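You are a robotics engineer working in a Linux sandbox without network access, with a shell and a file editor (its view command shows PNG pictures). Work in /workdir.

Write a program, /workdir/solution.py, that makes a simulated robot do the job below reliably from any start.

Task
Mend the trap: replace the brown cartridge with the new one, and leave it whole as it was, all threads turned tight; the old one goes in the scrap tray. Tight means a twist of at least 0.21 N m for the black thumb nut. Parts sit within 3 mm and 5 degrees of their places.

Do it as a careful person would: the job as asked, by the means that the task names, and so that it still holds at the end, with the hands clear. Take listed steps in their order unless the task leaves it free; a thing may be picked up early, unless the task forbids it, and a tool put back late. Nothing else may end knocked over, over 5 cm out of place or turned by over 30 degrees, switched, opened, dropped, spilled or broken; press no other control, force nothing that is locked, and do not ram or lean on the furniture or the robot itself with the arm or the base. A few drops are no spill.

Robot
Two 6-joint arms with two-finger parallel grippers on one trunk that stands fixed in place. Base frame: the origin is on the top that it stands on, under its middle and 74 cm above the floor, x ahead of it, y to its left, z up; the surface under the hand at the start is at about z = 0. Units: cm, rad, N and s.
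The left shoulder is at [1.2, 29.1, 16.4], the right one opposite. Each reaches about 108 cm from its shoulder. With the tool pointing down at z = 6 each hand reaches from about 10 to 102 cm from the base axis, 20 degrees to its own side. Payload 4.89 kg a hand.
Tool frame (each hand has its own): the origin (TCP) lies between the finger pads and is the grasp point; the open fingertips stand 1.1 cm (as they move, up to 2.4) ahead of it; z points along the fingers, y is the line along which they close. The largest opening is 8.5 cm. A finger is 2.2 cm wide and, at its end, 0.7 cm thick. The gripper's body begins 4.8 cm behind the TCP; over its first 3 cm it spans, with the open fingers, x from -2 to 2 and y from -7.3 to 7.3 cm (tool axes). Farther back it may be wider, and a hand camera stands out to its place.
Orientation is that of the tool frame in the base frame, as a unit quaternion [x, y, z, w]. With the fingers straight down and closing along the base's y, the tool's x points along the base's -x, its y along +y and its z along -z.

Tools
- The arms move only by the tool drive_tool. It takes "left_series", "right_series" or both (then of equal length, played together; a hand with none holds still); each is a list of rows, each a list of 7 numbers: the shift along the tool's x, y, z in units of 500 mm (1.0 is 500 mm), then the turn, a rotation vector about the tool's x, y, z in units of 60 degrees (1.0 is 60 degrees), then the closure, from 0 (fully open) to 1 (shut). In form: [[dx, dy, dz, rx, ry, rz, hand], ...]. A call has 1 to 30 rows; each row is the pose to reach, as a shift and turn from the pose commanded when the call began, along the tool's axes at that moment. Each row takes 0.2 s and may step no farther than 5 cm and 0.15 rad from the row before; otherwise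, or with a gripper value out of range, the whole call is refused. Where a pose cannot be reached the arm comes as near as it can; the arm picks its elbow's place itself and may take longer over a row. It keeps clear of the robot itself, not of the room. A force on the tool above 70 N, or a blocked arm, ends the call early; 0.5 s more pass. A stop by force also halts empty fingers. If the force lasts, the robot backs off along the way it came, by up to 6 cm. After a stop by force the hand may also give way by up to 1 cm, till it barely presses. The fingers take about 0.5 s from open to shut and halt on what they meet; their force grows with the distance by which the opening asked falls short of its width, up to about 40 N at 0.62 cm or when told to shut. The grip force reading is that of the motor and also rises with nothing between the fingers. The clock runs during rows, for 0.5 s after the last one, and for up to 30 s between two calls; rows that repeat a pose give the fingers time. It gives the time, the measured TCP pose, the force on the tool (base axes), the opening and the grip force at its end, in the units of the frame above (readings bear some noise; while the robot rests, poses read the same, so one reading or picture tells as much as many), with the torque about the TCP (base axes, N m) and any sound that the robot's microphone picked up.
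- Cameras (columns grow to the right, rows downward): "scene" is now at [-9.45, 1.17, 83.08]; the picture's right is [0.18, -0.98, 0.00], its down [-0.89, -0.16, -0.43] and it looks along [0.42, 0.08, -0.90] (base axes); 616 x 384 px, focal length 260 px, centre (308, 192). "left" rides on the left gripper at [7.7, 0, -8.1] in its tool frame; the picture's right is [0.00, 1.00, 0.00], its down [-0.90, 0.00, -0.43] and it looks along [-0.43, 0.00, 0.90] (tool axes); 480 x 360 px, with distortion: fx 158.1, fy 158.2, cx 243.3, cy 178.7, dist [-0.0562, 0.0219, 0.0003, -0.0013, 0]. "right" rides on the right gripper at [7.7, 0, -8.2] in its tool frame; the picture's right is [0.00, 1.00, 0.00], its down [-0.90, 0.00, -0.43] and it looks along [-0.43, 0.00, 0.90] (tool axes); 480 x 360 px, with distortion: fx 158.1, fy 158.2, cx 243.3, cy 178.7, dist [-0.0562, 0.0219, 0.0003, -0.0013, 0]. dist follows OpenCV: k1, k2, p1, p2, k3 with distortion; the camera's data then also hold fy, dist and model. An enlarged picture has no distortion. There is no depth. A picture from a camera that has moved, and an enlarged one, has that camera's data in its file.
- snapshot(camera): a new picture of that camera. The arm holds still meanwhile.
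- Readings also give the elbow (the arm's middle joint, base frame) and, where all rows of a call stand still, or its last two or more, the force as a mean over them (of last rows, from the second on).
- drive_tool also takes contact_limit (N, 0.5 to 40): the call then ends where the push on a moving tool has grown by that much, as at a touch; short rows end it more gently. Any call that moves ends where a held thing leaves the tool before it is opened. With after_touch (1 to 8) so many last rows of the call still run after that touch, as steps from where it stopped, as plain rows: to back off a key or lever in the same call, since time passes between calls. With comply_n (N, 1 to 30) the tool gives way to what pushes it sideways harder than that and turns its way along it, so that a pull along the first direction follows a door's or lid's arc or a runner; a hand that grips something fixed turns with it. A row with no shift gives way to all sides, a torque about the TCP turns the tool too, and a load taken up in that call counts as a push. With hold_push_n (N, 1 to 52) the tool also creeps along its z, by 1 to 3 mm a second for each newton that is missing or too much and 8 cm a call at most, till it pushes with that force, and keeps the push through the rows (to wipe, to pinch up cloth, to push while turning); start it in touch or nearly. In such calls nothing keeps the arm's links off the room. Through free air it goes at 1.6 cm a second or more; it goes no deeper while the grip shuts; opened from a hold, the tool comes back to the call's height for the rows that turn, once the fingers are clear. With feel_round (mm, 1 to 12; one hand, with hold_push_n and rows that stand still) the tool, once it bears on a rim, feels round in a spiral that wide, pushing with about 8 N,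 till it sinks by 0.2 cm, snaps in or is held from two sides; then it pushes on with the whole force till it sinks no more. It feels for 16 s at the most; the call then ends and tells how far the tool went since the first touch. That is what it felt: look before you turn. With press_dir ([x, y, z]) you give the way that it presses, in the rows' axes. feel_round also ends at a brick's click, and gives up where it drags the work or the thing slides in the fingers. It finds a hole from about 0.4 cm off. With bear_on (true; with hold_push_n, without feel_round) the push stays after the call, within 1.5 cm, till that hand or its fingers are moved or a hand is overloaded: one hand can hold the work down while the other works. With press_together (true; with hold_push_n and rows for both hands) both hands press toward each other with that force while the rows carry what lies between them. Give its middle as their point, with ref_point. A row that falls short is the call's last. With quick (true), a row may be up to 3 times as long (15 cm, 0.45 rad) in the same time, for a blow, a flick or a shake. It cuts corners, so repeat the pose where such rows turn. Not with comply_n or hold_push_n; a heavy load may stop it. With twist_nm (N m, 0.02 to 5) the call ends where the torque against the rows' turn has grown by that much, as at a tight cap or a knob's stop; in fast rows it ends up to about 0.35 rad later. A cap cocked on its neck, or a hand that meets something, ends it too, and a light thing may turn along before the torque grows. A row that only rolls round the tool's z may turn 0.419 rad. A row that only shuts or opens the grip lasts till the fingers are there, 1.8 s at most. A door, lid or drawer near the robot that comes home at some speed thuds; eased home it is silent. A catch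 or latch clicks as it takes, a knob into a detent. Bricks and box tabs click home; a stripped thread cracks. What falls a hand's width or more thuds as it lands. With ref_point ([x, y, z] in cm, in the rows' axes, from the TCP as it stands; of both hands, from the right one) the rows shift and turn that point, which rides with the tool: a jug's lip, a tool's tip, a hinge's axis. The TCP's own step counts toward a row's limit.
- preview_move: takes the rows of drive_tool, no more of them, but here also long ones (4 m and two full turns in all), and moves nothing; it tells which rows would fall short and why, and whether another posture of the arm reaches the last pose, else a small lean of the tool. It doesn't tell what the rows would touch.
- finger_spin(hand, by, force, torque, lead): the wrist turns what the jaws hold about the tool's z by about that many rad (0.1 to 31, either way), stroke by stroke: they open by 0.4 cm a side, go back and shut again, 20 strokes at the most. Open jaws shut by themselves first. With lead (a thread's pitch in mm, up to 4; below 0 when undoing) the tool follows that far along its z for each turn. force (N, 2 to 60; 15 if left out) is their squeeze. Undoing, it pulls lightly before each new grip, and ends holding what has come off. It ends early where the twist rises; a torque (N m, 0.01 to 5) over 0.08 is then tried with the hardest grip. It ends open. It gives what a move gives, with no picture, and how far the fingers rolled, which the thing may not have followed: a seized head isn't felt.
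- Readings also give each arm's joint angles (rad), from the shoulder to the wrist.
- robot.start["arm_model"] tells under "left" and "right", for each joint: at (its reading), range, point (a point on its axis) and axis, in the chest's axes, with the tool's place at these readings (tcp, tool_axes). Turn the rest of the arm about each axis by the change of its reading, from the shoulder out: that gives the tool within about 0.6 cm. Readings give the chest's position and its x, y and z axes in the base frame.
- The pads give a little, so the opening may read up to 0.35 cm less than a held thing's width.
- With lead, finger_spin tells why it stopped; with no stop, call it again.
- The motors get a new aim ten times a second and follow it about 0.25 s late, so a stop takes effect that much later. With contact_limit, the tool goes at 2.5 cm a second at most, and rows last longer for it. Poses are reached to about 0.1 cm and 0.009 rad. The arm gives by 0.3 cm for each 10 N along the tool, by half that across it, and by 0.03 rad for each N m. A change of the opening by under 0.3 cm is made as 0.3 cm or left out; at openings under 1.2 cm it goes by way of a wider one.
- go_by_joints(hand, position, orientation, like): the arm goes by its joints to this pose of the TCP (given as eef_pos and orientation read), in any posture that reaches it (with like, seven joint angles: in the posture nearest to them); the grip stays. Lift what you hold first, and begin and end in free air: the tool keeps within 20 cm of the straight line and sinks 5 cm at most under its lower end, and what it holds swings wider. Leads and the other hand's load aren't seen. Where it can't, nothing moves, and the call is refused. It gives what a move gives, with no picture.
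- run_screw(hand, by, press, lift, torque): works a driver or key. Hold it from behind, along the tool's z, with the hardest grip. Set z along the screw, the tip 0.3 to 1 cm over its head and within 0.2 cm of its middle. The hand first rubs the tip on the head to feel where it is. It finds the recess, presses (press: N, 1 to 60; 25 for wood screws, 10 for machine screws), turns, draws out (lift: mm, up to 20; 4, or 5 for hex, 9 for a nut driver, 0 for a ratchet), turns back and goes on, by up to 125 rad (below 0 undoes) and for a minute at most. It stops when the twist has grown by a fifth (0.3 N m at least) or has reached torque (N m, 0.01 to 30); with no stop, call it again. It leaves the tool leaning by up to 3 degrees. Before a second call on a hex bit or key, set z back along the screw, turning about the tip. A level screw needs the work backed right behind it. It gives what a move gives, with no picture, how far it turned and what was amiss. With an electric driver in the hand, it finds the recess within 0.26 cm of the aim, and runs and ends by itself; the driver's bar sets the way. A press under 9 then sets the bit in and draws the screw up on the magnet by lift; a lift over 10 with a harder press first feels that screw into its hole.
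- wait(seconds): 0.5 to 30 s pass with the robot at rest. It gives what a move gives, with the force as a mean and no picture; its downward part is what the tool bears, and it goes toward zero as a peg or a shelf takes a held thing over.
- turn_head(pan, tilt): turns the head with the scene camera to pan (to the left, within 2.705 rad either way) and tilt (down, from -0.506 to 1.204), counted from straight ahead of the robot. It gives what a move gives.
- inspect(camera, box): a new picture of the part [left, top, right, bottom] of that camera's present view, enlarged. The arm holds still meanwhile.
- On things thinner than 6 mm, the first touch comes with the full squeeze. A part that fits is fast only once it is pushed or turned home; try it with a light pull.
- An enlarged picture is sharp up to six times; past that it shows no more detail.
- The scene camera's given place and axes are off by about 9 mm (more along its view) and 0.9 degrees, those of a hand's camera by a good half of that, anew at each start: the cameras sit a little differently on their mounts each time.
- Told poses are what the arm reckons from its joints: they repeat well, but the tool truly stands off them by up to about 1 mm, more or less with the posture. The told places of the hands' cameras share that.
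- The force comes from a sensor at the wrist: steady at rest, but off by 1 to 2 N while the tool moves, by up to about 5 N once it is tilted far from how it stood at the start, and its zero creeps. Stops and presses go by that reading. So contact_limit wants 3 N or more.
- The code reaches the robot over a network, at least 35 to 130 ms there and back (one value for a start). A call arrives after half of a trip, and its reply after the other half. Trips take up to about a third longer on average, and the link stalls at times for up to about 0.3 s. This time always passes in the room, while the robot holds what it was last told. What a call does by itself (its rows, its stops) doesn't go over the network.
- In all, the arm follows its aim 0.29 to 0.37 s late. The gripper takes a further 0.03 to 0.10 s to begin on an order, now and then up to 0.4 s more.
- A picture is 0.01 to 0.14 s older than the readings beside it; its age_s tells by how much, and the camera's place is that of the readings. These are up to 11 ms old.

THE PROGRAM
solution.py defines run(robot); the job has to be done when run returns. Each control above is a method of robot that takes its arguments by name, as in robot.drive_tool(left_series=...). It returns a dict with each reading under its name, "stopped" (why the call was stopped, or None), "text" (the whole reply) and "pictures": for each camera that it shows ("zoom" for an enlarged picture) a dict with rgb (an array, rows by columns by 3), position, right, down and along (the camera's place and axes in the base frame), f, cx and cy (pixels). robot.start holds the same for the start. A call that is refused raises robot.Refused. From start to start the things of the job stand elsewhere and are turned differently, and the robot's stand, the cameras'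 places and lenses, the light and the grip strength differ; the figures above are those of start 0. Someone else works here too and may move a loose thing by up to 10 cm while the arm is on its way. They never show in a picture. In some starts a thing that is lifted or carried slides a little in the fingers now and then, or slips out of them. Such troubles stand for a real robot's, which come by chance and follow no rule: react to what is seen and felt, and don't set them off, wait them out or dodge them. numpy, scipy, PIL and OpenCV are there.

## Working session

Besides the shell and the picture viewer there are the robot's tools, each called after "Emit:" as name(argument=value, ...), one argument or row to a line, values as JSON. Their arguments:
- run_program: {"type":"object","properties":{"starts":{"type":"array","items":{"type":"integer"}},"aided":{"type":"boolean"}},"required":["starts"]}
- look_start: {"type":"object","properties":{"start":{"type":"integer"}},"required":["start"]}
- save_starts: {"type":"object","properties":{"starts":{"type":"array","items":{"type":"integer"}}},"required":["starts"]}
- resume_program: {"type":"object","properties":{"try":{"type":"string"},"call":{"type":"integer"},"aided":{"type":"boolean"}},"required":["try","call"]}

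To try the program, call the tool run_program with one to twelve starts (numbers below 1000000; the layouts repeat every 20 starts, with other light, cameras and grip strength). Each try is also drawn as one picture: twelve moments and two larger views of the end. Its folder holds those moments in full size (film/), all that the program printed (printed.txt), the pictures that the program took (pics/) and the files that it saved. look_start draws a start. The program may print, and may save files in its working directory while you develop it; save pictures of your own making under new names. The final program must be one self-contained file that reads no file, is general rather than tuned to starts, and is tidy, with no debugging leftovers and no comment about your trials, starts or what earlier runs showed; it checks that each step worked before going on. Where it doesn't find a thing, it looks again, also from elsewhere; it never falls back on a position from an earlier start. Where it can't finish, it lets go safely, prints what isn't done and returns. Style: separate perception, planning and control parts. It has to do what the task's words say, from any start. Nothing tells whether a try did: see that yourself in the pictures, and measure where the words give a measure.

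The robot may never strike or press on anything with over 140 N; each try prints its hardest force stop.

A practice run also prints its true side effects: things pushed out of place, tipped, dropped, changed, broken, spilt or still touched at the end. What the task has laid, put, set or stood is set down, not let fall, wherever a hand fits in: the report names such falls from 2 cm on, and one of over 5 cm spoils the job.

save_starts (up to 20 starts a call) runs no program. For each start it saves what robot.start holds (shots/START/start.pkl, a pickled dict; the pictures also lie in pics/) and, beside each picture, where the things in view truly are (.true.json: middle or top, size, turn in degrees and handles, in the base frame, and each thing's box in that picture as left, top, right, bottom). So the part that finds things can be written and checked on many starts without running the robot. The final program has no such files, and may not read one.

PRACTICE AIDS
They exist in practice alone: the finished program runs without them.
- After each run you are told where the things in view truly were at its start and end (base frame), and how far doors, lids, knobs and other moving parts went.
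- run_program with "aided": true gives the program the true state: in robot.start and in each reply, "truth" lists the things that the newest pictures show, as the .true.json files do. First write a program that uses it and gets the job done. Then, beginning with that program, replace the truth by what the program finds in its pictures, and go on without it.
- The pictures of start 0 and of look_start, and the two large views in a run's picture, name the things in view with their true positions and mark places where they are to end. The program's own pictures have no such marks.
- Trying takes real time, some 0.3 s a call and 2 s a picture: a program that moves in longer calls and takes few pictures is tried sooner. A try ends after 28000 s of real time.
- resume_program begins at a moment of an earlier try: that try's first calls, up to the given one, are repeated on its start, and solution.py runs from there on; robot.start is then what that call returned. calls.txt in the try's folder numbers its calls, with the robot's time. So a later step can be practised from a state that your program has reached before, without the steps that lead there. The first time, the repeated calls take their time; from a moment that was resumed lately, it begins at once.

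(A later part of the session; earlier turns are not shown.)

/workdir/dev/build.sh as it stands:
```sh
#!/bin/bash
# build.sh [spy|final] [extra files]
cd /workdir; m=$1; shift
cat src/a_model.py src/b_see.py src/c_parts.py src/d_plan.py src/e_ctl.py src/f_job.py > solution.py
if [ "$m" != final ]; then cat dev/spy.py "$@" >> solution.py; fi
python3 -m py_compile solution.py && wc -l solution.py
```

```bash
cd /workdir && ls runs/037_start108 runs/037_start108/film | head -40; sed -n 1,12p runs/037_start108/calls.txt | cut -c1-260; for s in $(seq 107 118); do echo "== $s printed: $(wc -c < runs/037_start$s/printed.txt)  calls: $(wc -l < runs/037_start$s/calls.txt) pics: $(ls runs/037_start$s/pics/*.png | wc -l)"; grep -i -n -E "left the|leaves|slip|thud|crack|drop|lost" runs/037_start$s/calls.txt | cut -c1-200 | head; done
```

```text
runs/037_start108:
calls.txt
film
film.png
pics
printed.txt
solution.py

runs/037_start108/film:
00_0s.png
01_44s.png
02_89s.png
03_133s.png
04_212s.png
05_332s.png
06_526s.png
07_689s.png
08_855s.png
09_1003s.png
10_1236s.png
11_1477s.png
1 1.1 s drive_tool
2 3.0 s drive_tool
3 4.1 s drive_tool
4 5.4 s turn_head
5 5.5 s snapshot
6 5.6 s inspect
7 7.1 s drive_tool
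8 8.2 s drive_tool
9 10.7 s drive_tool
10 12.1 s drive_tool
11 12.2 s inspect
12 14.0 s drive_tool
== 107 printed: 0  calls: 663 pics: 32
== 108 printed: 0  calls: 821 pics: 30
== 109 printed: 0  calls: 810 pics: 29
== 110 printed: 0  calls: 664 pics: 29
== 111 printed: 0  calls: 697 pics: 35
== 112 printed: 0  calls: 685 pics: 29
== 113 printed: 0  calls: 694 pics: 29
== 114 printed: 0  calls: 657 pics: 29
== 115 printed: 0  calls: 675 pics: 29
== 116 printed: 0  calls: 737 pics: 35
== 117 printed: 0  calls: 722 pics: 34
== 118 printed: 0  calls: 689 pics: 32
```

View /workdir/runs/037_start108/film.png

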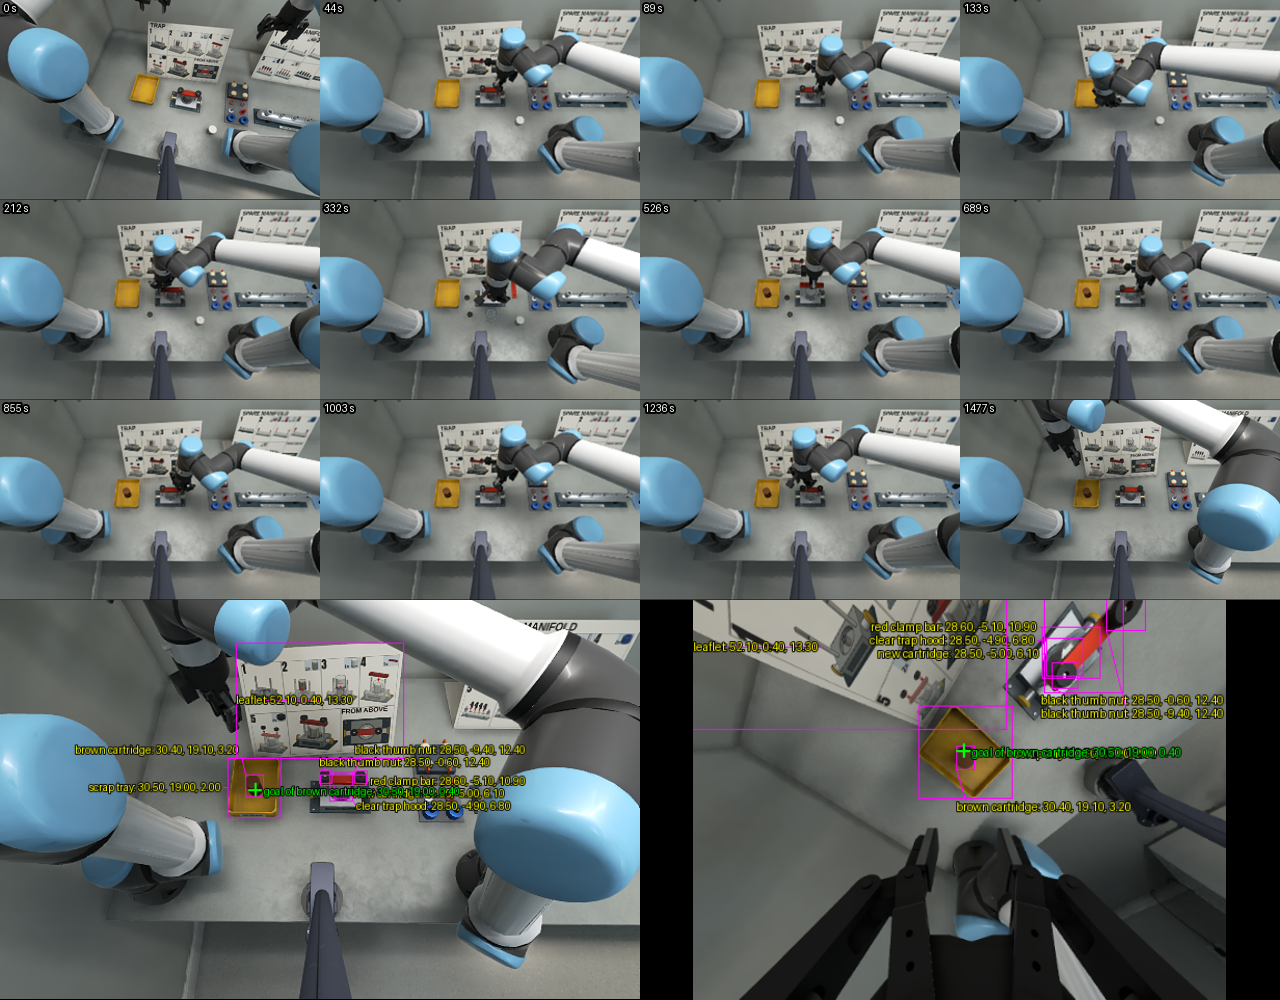

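```bash
cd /workdir && for s in 107 108 109 111 116 117 118; do echo "== $s"; ls runs/037_start$s/pics/*.png | xargs -n1 basename | sed 's/.png//;s/_zoom/z/;s/_right/r/;s/_scene/s/;s/_left/l/' | tr '\n' ' '; echo; done; cat dev/gauge.py
```

```text
== 107
000l 000r 000s 007s 008z 014z 017z 021z 024z 028z 031z 036z 041z 114z 178z 202z 232z 244z 247z 271z 274z 297z 300z 305z 310z 313z 338z 341z 371z 374z 719z 724z 
== 108
000l 000r 000s 006s 007z 013z 016z 020z 023z 027z 030z 036z 040z 112z 178z 200z 221z 234z 245z 248z 283z 286z 312z 315z 350z 353z 380z 383z 879z 884z 
== 109
000l 000r 000s 007s 008z 014z 017z 021z 024z 028z 031z 036z 041z 114z 178z 202z 231z 242z 246z 267z 271z 293z 297z 332z 335z 362z 366z 869z 874z 
== 111
000l 000r 000s 007s 008z 014z 017z 021z 024z 028z 031z 036z 041z 114z 178z 201z 231z 242z 245z 251z 256z 259z 282z 285z 309z 312z 327z 332z 335z 359z 362z 388z 391z 753z 758z 
== 116
000l 000r 000s 007s 008z 014z 017z 021z 024z 028z 031z 037z 041z 114z 179z 203z 221z 234z 245z 248z 271z 274z 300z 303z 340z 344z 348z 365z 368z 402z 406z 432z 435z 792z 798z 
== 117
000l 000r 000s 007s 008z 014z 017z 021z 024z 028z 031z 036z 041z 114z 178z 200z 231z 241z 244z 278z 281z 315z 318z 350z 354z 379z 382z 387z 392z 396z 422z 425z 780z 785z 
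== 118
000l 000r 000s 007s 008z 014z 017z 021z 024z 028z 031z 037z 041z 115z 180z 202z 235z 246z 249z 274z 278z 283z 288z 291z 325z 328z 353z 356z 384z 387z 745z 751z 

def run(robot):
    h = Hand(robot, 'right'); h.resync(0.0)
    def nuts():
        r = robot.inspect(camera='right', box=[0, 0, 480, 360])
        return sorted([(x['centre'], x['yaw']) for x in r.get('truth', []) if x['name'] == 'black thumb nut'], key=lambda n: n[0][1])
    robot.wait(seconds=20)
    h.move(np.array([26.0, 0.0, 30.0]), 0.0)
    N = nuts(); print(N); out = []
    for c, _ in N:
        h.jaws(NUT.opening); h.move(at(c, h.aim[2])); h.move(None, float(np.mean(h.roll_range())) - 0.5); h.move(at(c, 19.0)); h.settle()
        h.lower(NUT.seat + NUT.hang, limit=5, slow=0); h.grip(NUT.width + 0.05); T = []
        for k in range(12):
            h.roll(h.yaw + PUSH, THREAD_PITCH, step=0.6 * PUSH, rest=0); T.append(round(-100 * h.twist))
            if T[-1] > 32: break
        out.append(T); h.jaws(NUT.opening); h.move(at(c, 19.0))
    h.move(np.array([26.0, 0.0, 30.0])); h.move(None, 0.0)
    print('undo twist (N cm)', out, nuts())
```

```bash
cd /workdir && cat > tmp/sheet.py <<'E'
import sys, glob
from PIL import Image, ImageDraw
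rows=[('107',[297,300,305,310,313]),('111',[242,245,251,256,259]),('111',[309,312,327,332,335]),('116',[340,344,348,365,368]),('117',[379,382,387,392,396]),('118',[274,278,283,288,291])]
W,H=320,240
S=Image.new('RGB',(5*W,len(rows)*H))
for r,(s,ns) in enumerate(rows):
    for c,n in enumerate(ns):
        f=glob.glob(f'runs/037_start{s}/pics/{n:03d}_*.png')[0]
        im=Image.open(f).convert('RGB'); im.thumbnail((W,H)); ImageDraw.Draw(im).text((4,4),f'{s}:{n}',fill=(255,255,0)); S.paste(im,(c*W,r*H))
S.save('tmp/sheet037.png')
E
python3 tmp/sheet.py
```

```text
(no output)
```

View /workdir/tmp/sheet037.png

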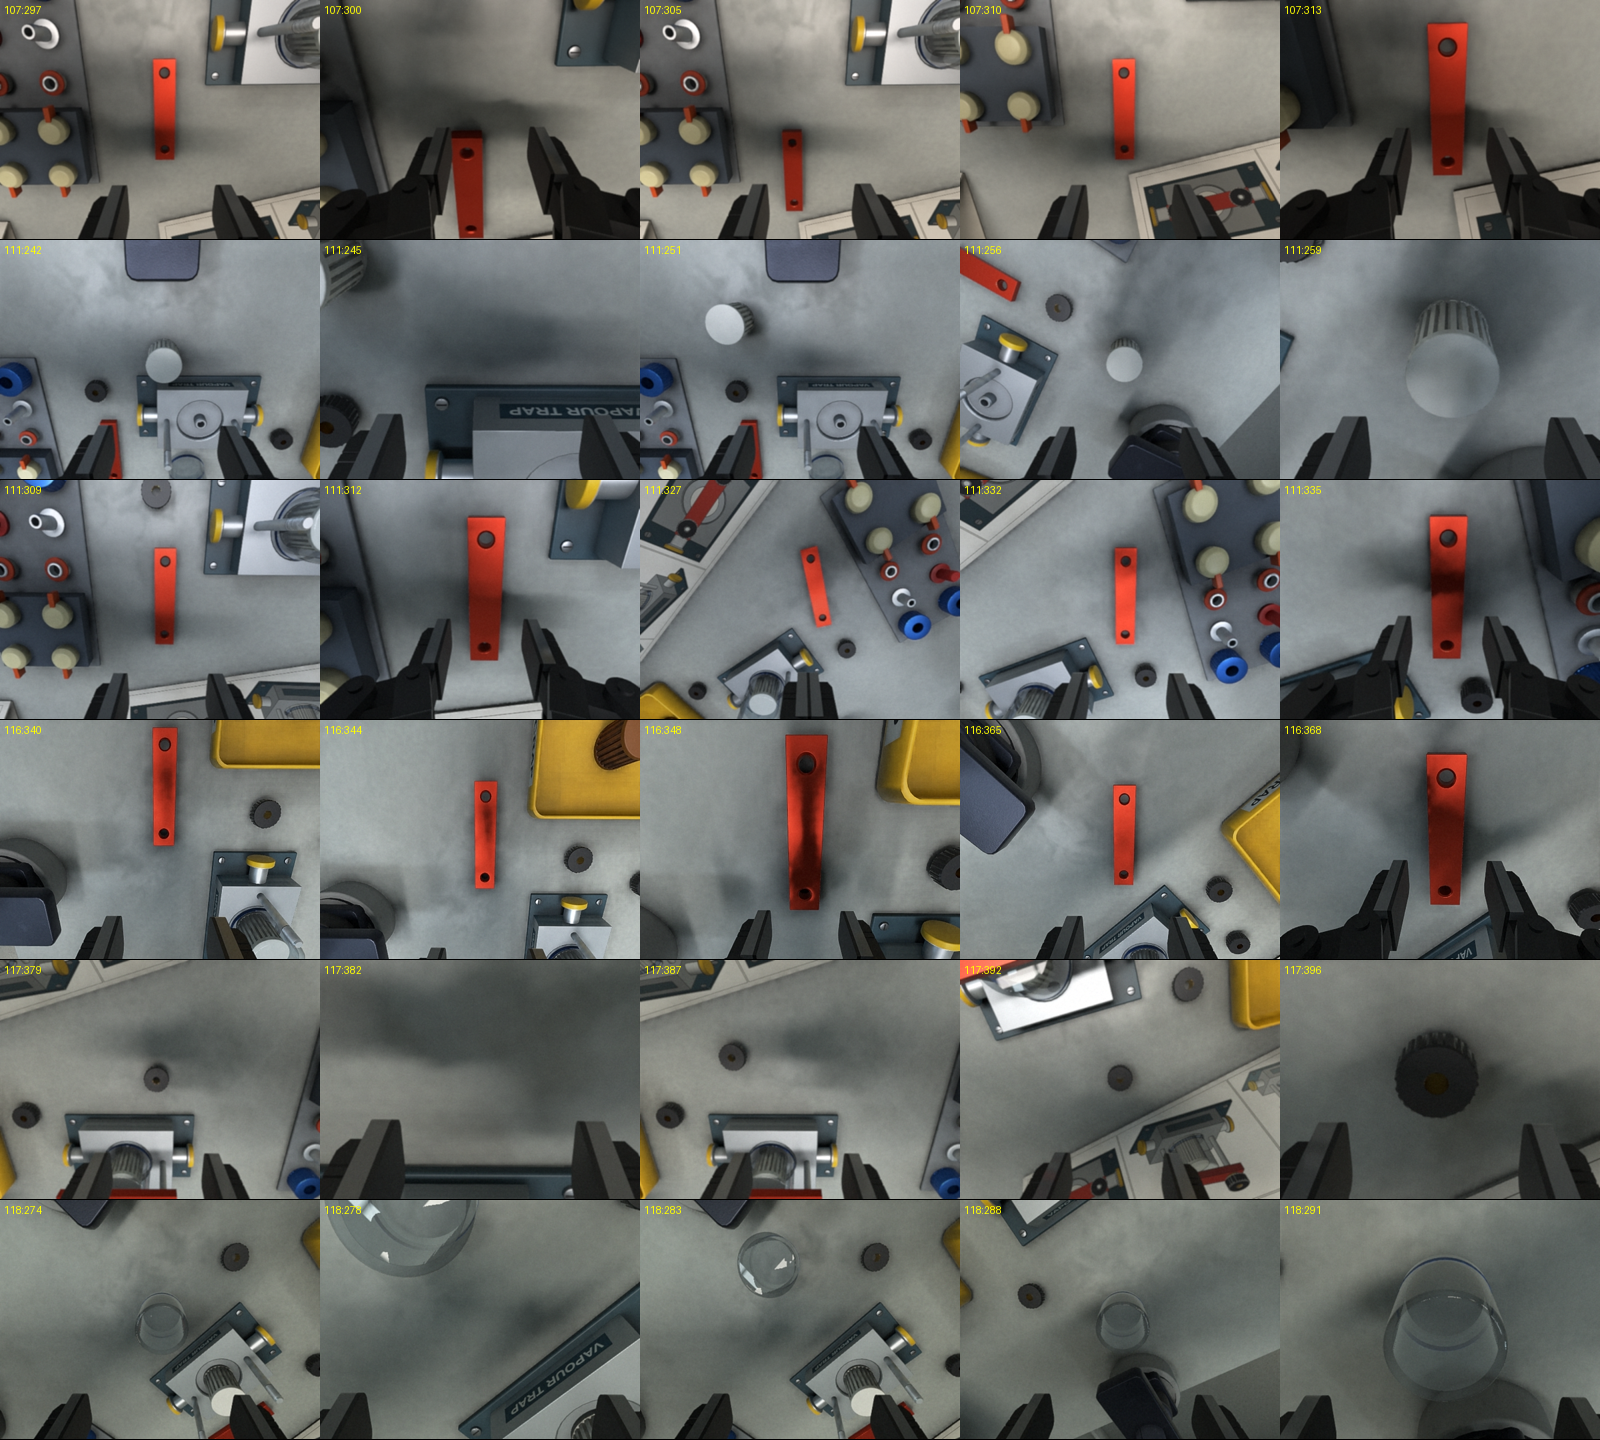

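```bash
cd /workdir && tail -n 2 runs/037_start108/calls.txt runs/037_start109/calls.txt && cat tmp/sol_037.py dev/gauge.py > solution.py && python3 -m py_compile solution.py
```

```text
==> runs/037_start108/calls.txt <==
820 1475.3 s inspect
821 1477.2 s drive_tool

==> runs/037_start109/calls.txt <==
809 1461.0 s inspect
810 1463.0 s drive_tool
```

Emit:
resume_program(
  try="037_start108",
  call=821,
  aided=true,
)

```text
start 108: the program ran to its end; ended at 1535 s after 27 calls; force stops 0; side effects: none; picture: runs/038_start108/film.png
truly, at the start (base frame, cm): new cartridge middle [14.3, -19.8, 2.8], turned 23.0 degrees; clear trap hood middle [28.5, -5.0, 6.8], turned -90.0 degrees; red clamp bar middle [28.5, -5.0, 10.9], turned -90.0 degrees; black thumb nut middle [28.5, -0.6, 12.4], turned -90.0 degrees; black thumb nut middle [28.5, -9.4, 12.4], turned -90.0 degrees; brown cartridge middle [28.5, -5.0, 6.1], turned -90.0 degrees; scrap tray top [30.5, 19.0, 0.4], turned -90.0 degrees; cream stem knob middle [43.5, -30.0, 2.8], turned 90.0 degrees; cream stem knob middle [43.5, -36.0, 2.8], turned 90.0 degrees; leaflet middle [52.1, 0.4, 13.3], turned -85.0 degrees; cream stem knob middle [36.9, -30.0, 2.8], turned -90.0 degrees; cream stem knob middle [36.9, -36.0, 2.8], turned -90.0 degrees; fittings board middle [33.5, -33.0, 1.5], turned -90.0 degrees; centring ring middle [32.9, -30.0, 1.8], turned -90.0 degrees; centring ring middle [32.9, -36.0, 1.8], turned -90.0 degrees; hose nipple middle [28.3, -30.0, 2.6], turned -90.0 degrees
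truly, at the end (base frame, cm): new cartridge middle [28.5, -5.0, 6.1], turned -146.0 degrees; clear trap hood middle [28.5, -4.9, 6.8], turned -160.0 degrees; red clamp bar middle [28.6, -5.1, 10.9], turned -90.0 degrees; black thumb nut middle [28.5, -0.6, 12.4], turned -173.0 degrees; black thumb nut middle [28.5, -9.4, 12.4], turned -155.0 degrees; brown cartridge middle [30.4, 19.1, 3.2], turned -90.0 degrees; scrap tray top [30.5, 19.0, 0.4], turned -90.0 degrees; leaflet middle [52.1, 0.4, 13.3], turned -85.0 degrees; scrap tray middle [30.5, 19.0, 2.0], turned -90.0 degrees; knurled union nut middle [23.5, -29.7, 1.9], turned -90.0 degrees; hose nipple middle [28.3, -30.0, 2.6], turned -90.0 degrees; cream stem knob middle [36.9, -30.0, 2.8], turned -90.0 degrees; centring ring middle [32.9, -30.0, 1.8], turned -90.0 degrees; cream stem knob middle [43.5, -30.0, 2.8], turned 90.0 degrees
[([28.5, -9.4, 12.4], -155.0), ([28.5, -0.6, 12.4], -173.0)]
undo twist (N cm) [[35], [18, 43]] [([28.5, -9.4, 12.4], -155.0), ([28.5, -0.6, 12.4], -173.0)]
```

Emit:
resume_program(
  try="037_start109",
  call=810,
  aided=true,
)

```text
start 109: the program ran to its end; ended at 1523 s after 28 calls; force stops 0; side effects: none; picture: runs/039_start109/film.png
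truly, at the start (base frame, cm): new cartridge middle [11.8, -12.2, 2.8], turned -94.0 degrees; clear trap hood middle [23.5, 0.0, 6.8], turned -90.0 degrees; red clamp bar middle [23.5, 0.0, 10.9], turned -90.0 degrees; black thumb nut middle [23.5, 4.4, 12.4], turned -90.0 degrees; black thumb nut middle [23.5, -4.4, 12.4], turned -90.0 degrees; brown cartridge middle [23.5, 0.0, 6.1], turned -90.0 degrees; scrap tray top [25.5, 24.0, 0.4], turned -90.0 degrees; leaflet middle [45.8, 1.9, 13.3], turned -91.0 degrees; cream stem knob middle [38.5, -25.0, 2.8], turned 90.0 degrees; cream stem knob middle [31.9, -25.0, 2.8], turned -90.0 degrees; cream stem knob middle [38.5, -31.0, 2.8], turned 90.0 degrees; cream stem knob middle [31.9, -31.0, 2.8], turned -90.0 degrees; centring ring middle [27.9, -25.0, 1.8], turned -90.0 degrees; fittings board middle [28.5, -28.0, 1.5], turned -90.0 degrees; hose nipple middle [23.3, -25.0, 2.6], turned -90.0 degrees
truly, at the end (base frame, cm): new cartridge middle [23.6, 0.0, 6.1], turned -97.0 degrees; clear trap hood middle [23.5, 0.0, 6.8], turned -90.0 degrees; red clamp bar middle [23.6, -0.1, 10.9], turned -90.0 degrees; black thumb nut middle [23.5, 4.4, 12.4], turned -162.0 degrees; black thumb nut middle [23.5, -4.4, 12.4], turned -179.0 degrees; brown cartridge middle [25.3, 24.1, 3.2], turned -90.0 degrees; scrap tray top [25.5, 24.0, 0.4], turned -90.0 degrees; leaflet middle [45.8, 1.9, 13.3], turned -91.0 degrees; cream stem knob middle [31.9, -25.0, 2.8], turned -90.0 degrees; hose nipple middle [23.3, -25.0, 2.6], turned -90.0 degrees; scrap tray middle [25.5, 24.0, 2.0], turned -90.0 degrees; centring ring middle [27.9, -25.0, 1.8], turned -90.0 degrees; knurled union nut middle [18.5, -24.7, 1.9], turned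 -90.0 degrees; cream stem knob middle [38.5, -25.0, 2.8], turned 90.0 degrees; fittings board middle [28.5, -28.0, 1.5], turned -90.0 degrees; cream stem knob middle [31.9, -31.0, 2.8], turned -90.0 degrees
[([23.5, -4.4, 12.4], 178.0), ([23.5, 4.4, 12.4], -164.0)]
undo twist (N cm) [[50], [17, 26, 41]] [([23.5, -4.4, 12.4], -179.0), ([23.5, 4.4, 12.4], -162.0)]
```

```bash
cd /workdir && dev/build.sh final && cmp solution.py runs/037_start107/solution.py && echo identical && grep -n -E "print\(|open\(|import " solution.py && grep -n "#" solution.py | grep -v -E "# (====|----)" | cut -c1-170
```

```text
1956 solution.py
identical
6:from dataclasses import dataclass, replace
7:from itertools import islice, product
9:import cv2
10:import numpy as np
11:from scipy import ndimage
12:from scipy.optimize import least_squares
13:from scipy.spatial.transform import Rotation
812:            heights = np.maximum(heights, self._footprint(solid, -1) * solid.top)
814:            heights = np.maximum(heights, self._footprint(tray, 2) * TRAY_RIM)
817:    def _footprint(self, solid, line):
1954:            print(f"Stopped: {trouble}. Not done: {'; '.join(name for name, _ in steps[number:])}.")
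16:# Shapes
21:PLAY, LEAST_PLAY = 1.7, 0.7     # how much wider than a part the jaws open, and in a tight spot
184:    half: tuple      # half sizes, standing upright
186:    seat: float      # height of its foot on the trap
187:    hang: float      # how far its foot hangs under the grasp point
229:THREAD_PITCH, THREAD_START = 0.125, 12.2    # a nut's foot is this high where the thread begins
231:# Pieces of a nut, each as its radius and from and to which height it reaches
234:BORE, BAR_HOLE = 0.9, 0.5                   # radii of the holes in a cartridge's foot and in the bar
235:HOOD_BAND = (2.9, 1.15)                     # radius and height of the blue band
236:RIBS = 24                                   # round a cartridge
268:# Perception
273:UNREADABLE = (ValueError, cv2.error)     # raised by a picture in which nothing can be made out
548:    if kind is NUT:     # its bright ribs would drown its outline
576:        if kind is NUT:     # its outline is unclear where the collar meets it
594:    if kind is NUT:     # it is so small that much of its outline may be blanked out
700:        blueness = blue - red - np.clip(light[2] - light[0], 0, 0.04)       # beyond that of the light
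741:# Planning
744:TIP = 2.4            # the fingertips stand at most this far ahead of the grasp point
746:ELBOW_ROOM = 29.0    # nearer to a shoulder than this, the bench gets ever harder to reach
748:TRUNK_FOOT, TRUNK_SHADE = 5.0, 10.0      # radii of its foot, and of the bench that it hides from the head
751:LEANS = np.radians([-33.0, 43.0])    # far enough apart to tip a part; the first brings the camera down
947:    # The fingertips point into the corner between the face that is down and the one that will be.
1000:# Control
1003:STROKE = 2.8         # the wrist rolls this far to either side of its middle
1004:SHORT_STROKE = 2.4   # a turn that leaves half a turn of that range for choosing the grip
1005:GIVE = 0.03          # cm that the arm gives along the tool for each newton
1214:# The job
1218:WORKPLACE, WORK_REACH = np.array([28.0, 0.0, 0.0]), 42.0     # the bench in front of the robot
1219:HIGH, LOOKOUT, OVERVIEW = 34.0, 26.0, 21.0                   # heights of the grasp point
1220:LIKELY, PLAIN = 0.40, 0.65      # the merit at which a sighting counts, and at which it is beyond doubt
1221:TIGHT, FIRM = 0.21, 0.6         # the twist that a nut has to bear, and the one that it is given
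1222:SLACK, PUSH = 1.75, 0.06        # the turn that frees a nut from the tilted bar, and a step in tightening
1230:    side: int = 0               # which stud a nut belongs on
1231:    foot: float = None          # the height of its foot while it is on the trap
1232:    solid: Solid = None         # its pose while it lies about
1233:    held: Solid = None          # its pose about the grasp point, at yaw 0, while it is in the hand
1234:    lean: float = 0.0           # the hand's lean at which it has that pose
1235:    place: np.ndarray = None    # where it was last known to be
1236:    yaw: float = None           # the hand's yaw when it last held the part
1238:    lead: float = 0.0           # the turn by which a nut that came out too slack goes ahead of the other
1264:        self.doubted = []       # places where a part was sighted but did not show from close by
1265:        self.easy_yaw = 0.0     # the yaw in the middle of the wrist's range over the trap
1360:        poses = part.kind.rest_poses()[:None if self.bench else 1]      # at first all things stand
1830:        for nut in 2 * self.nuts:       # a jammed nut comes free once the other one is loose
```

View /workdir/runs/037_start111/film.png

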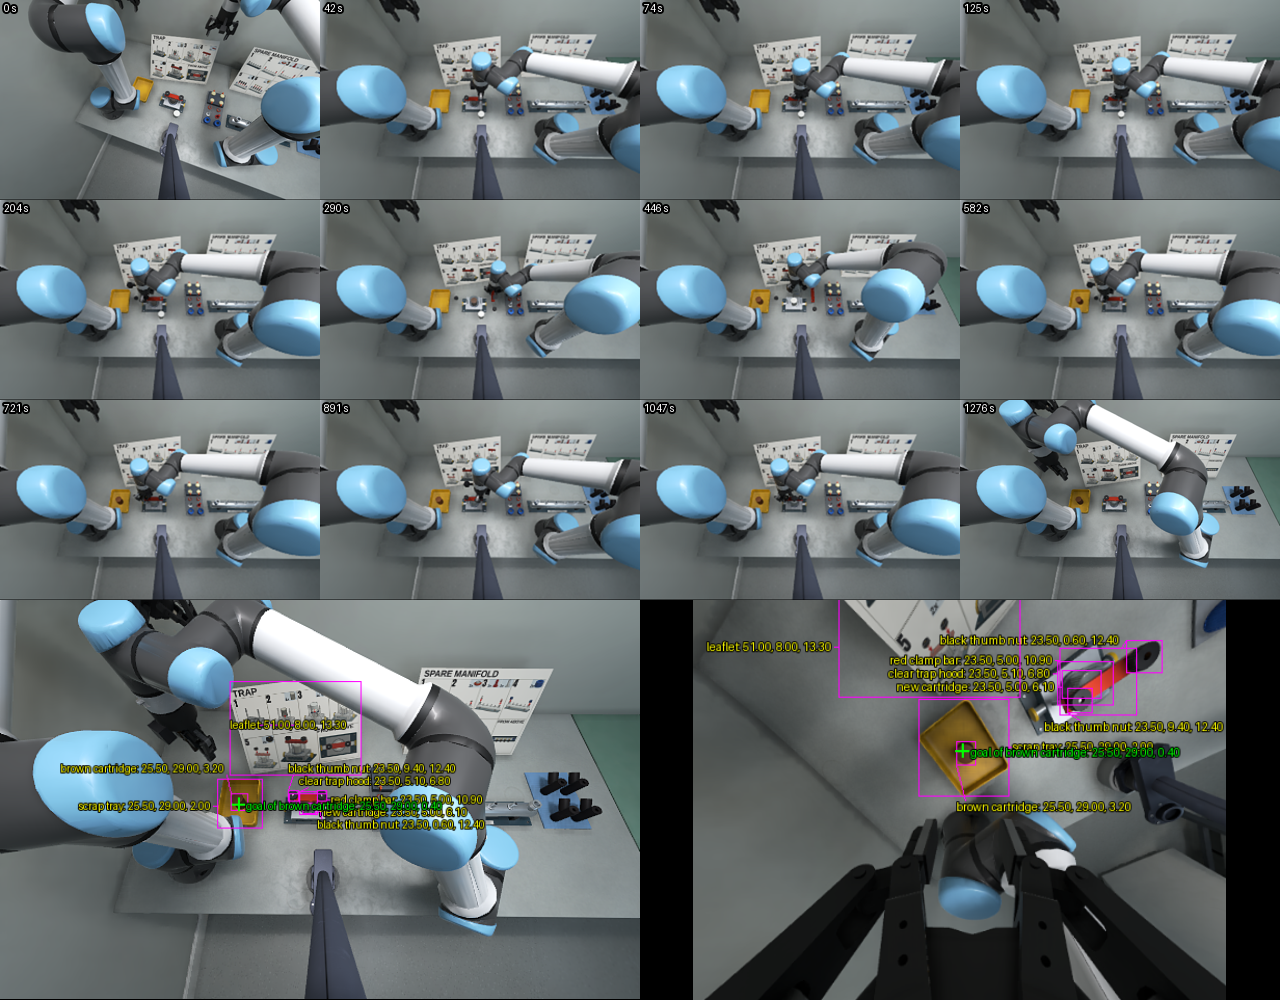

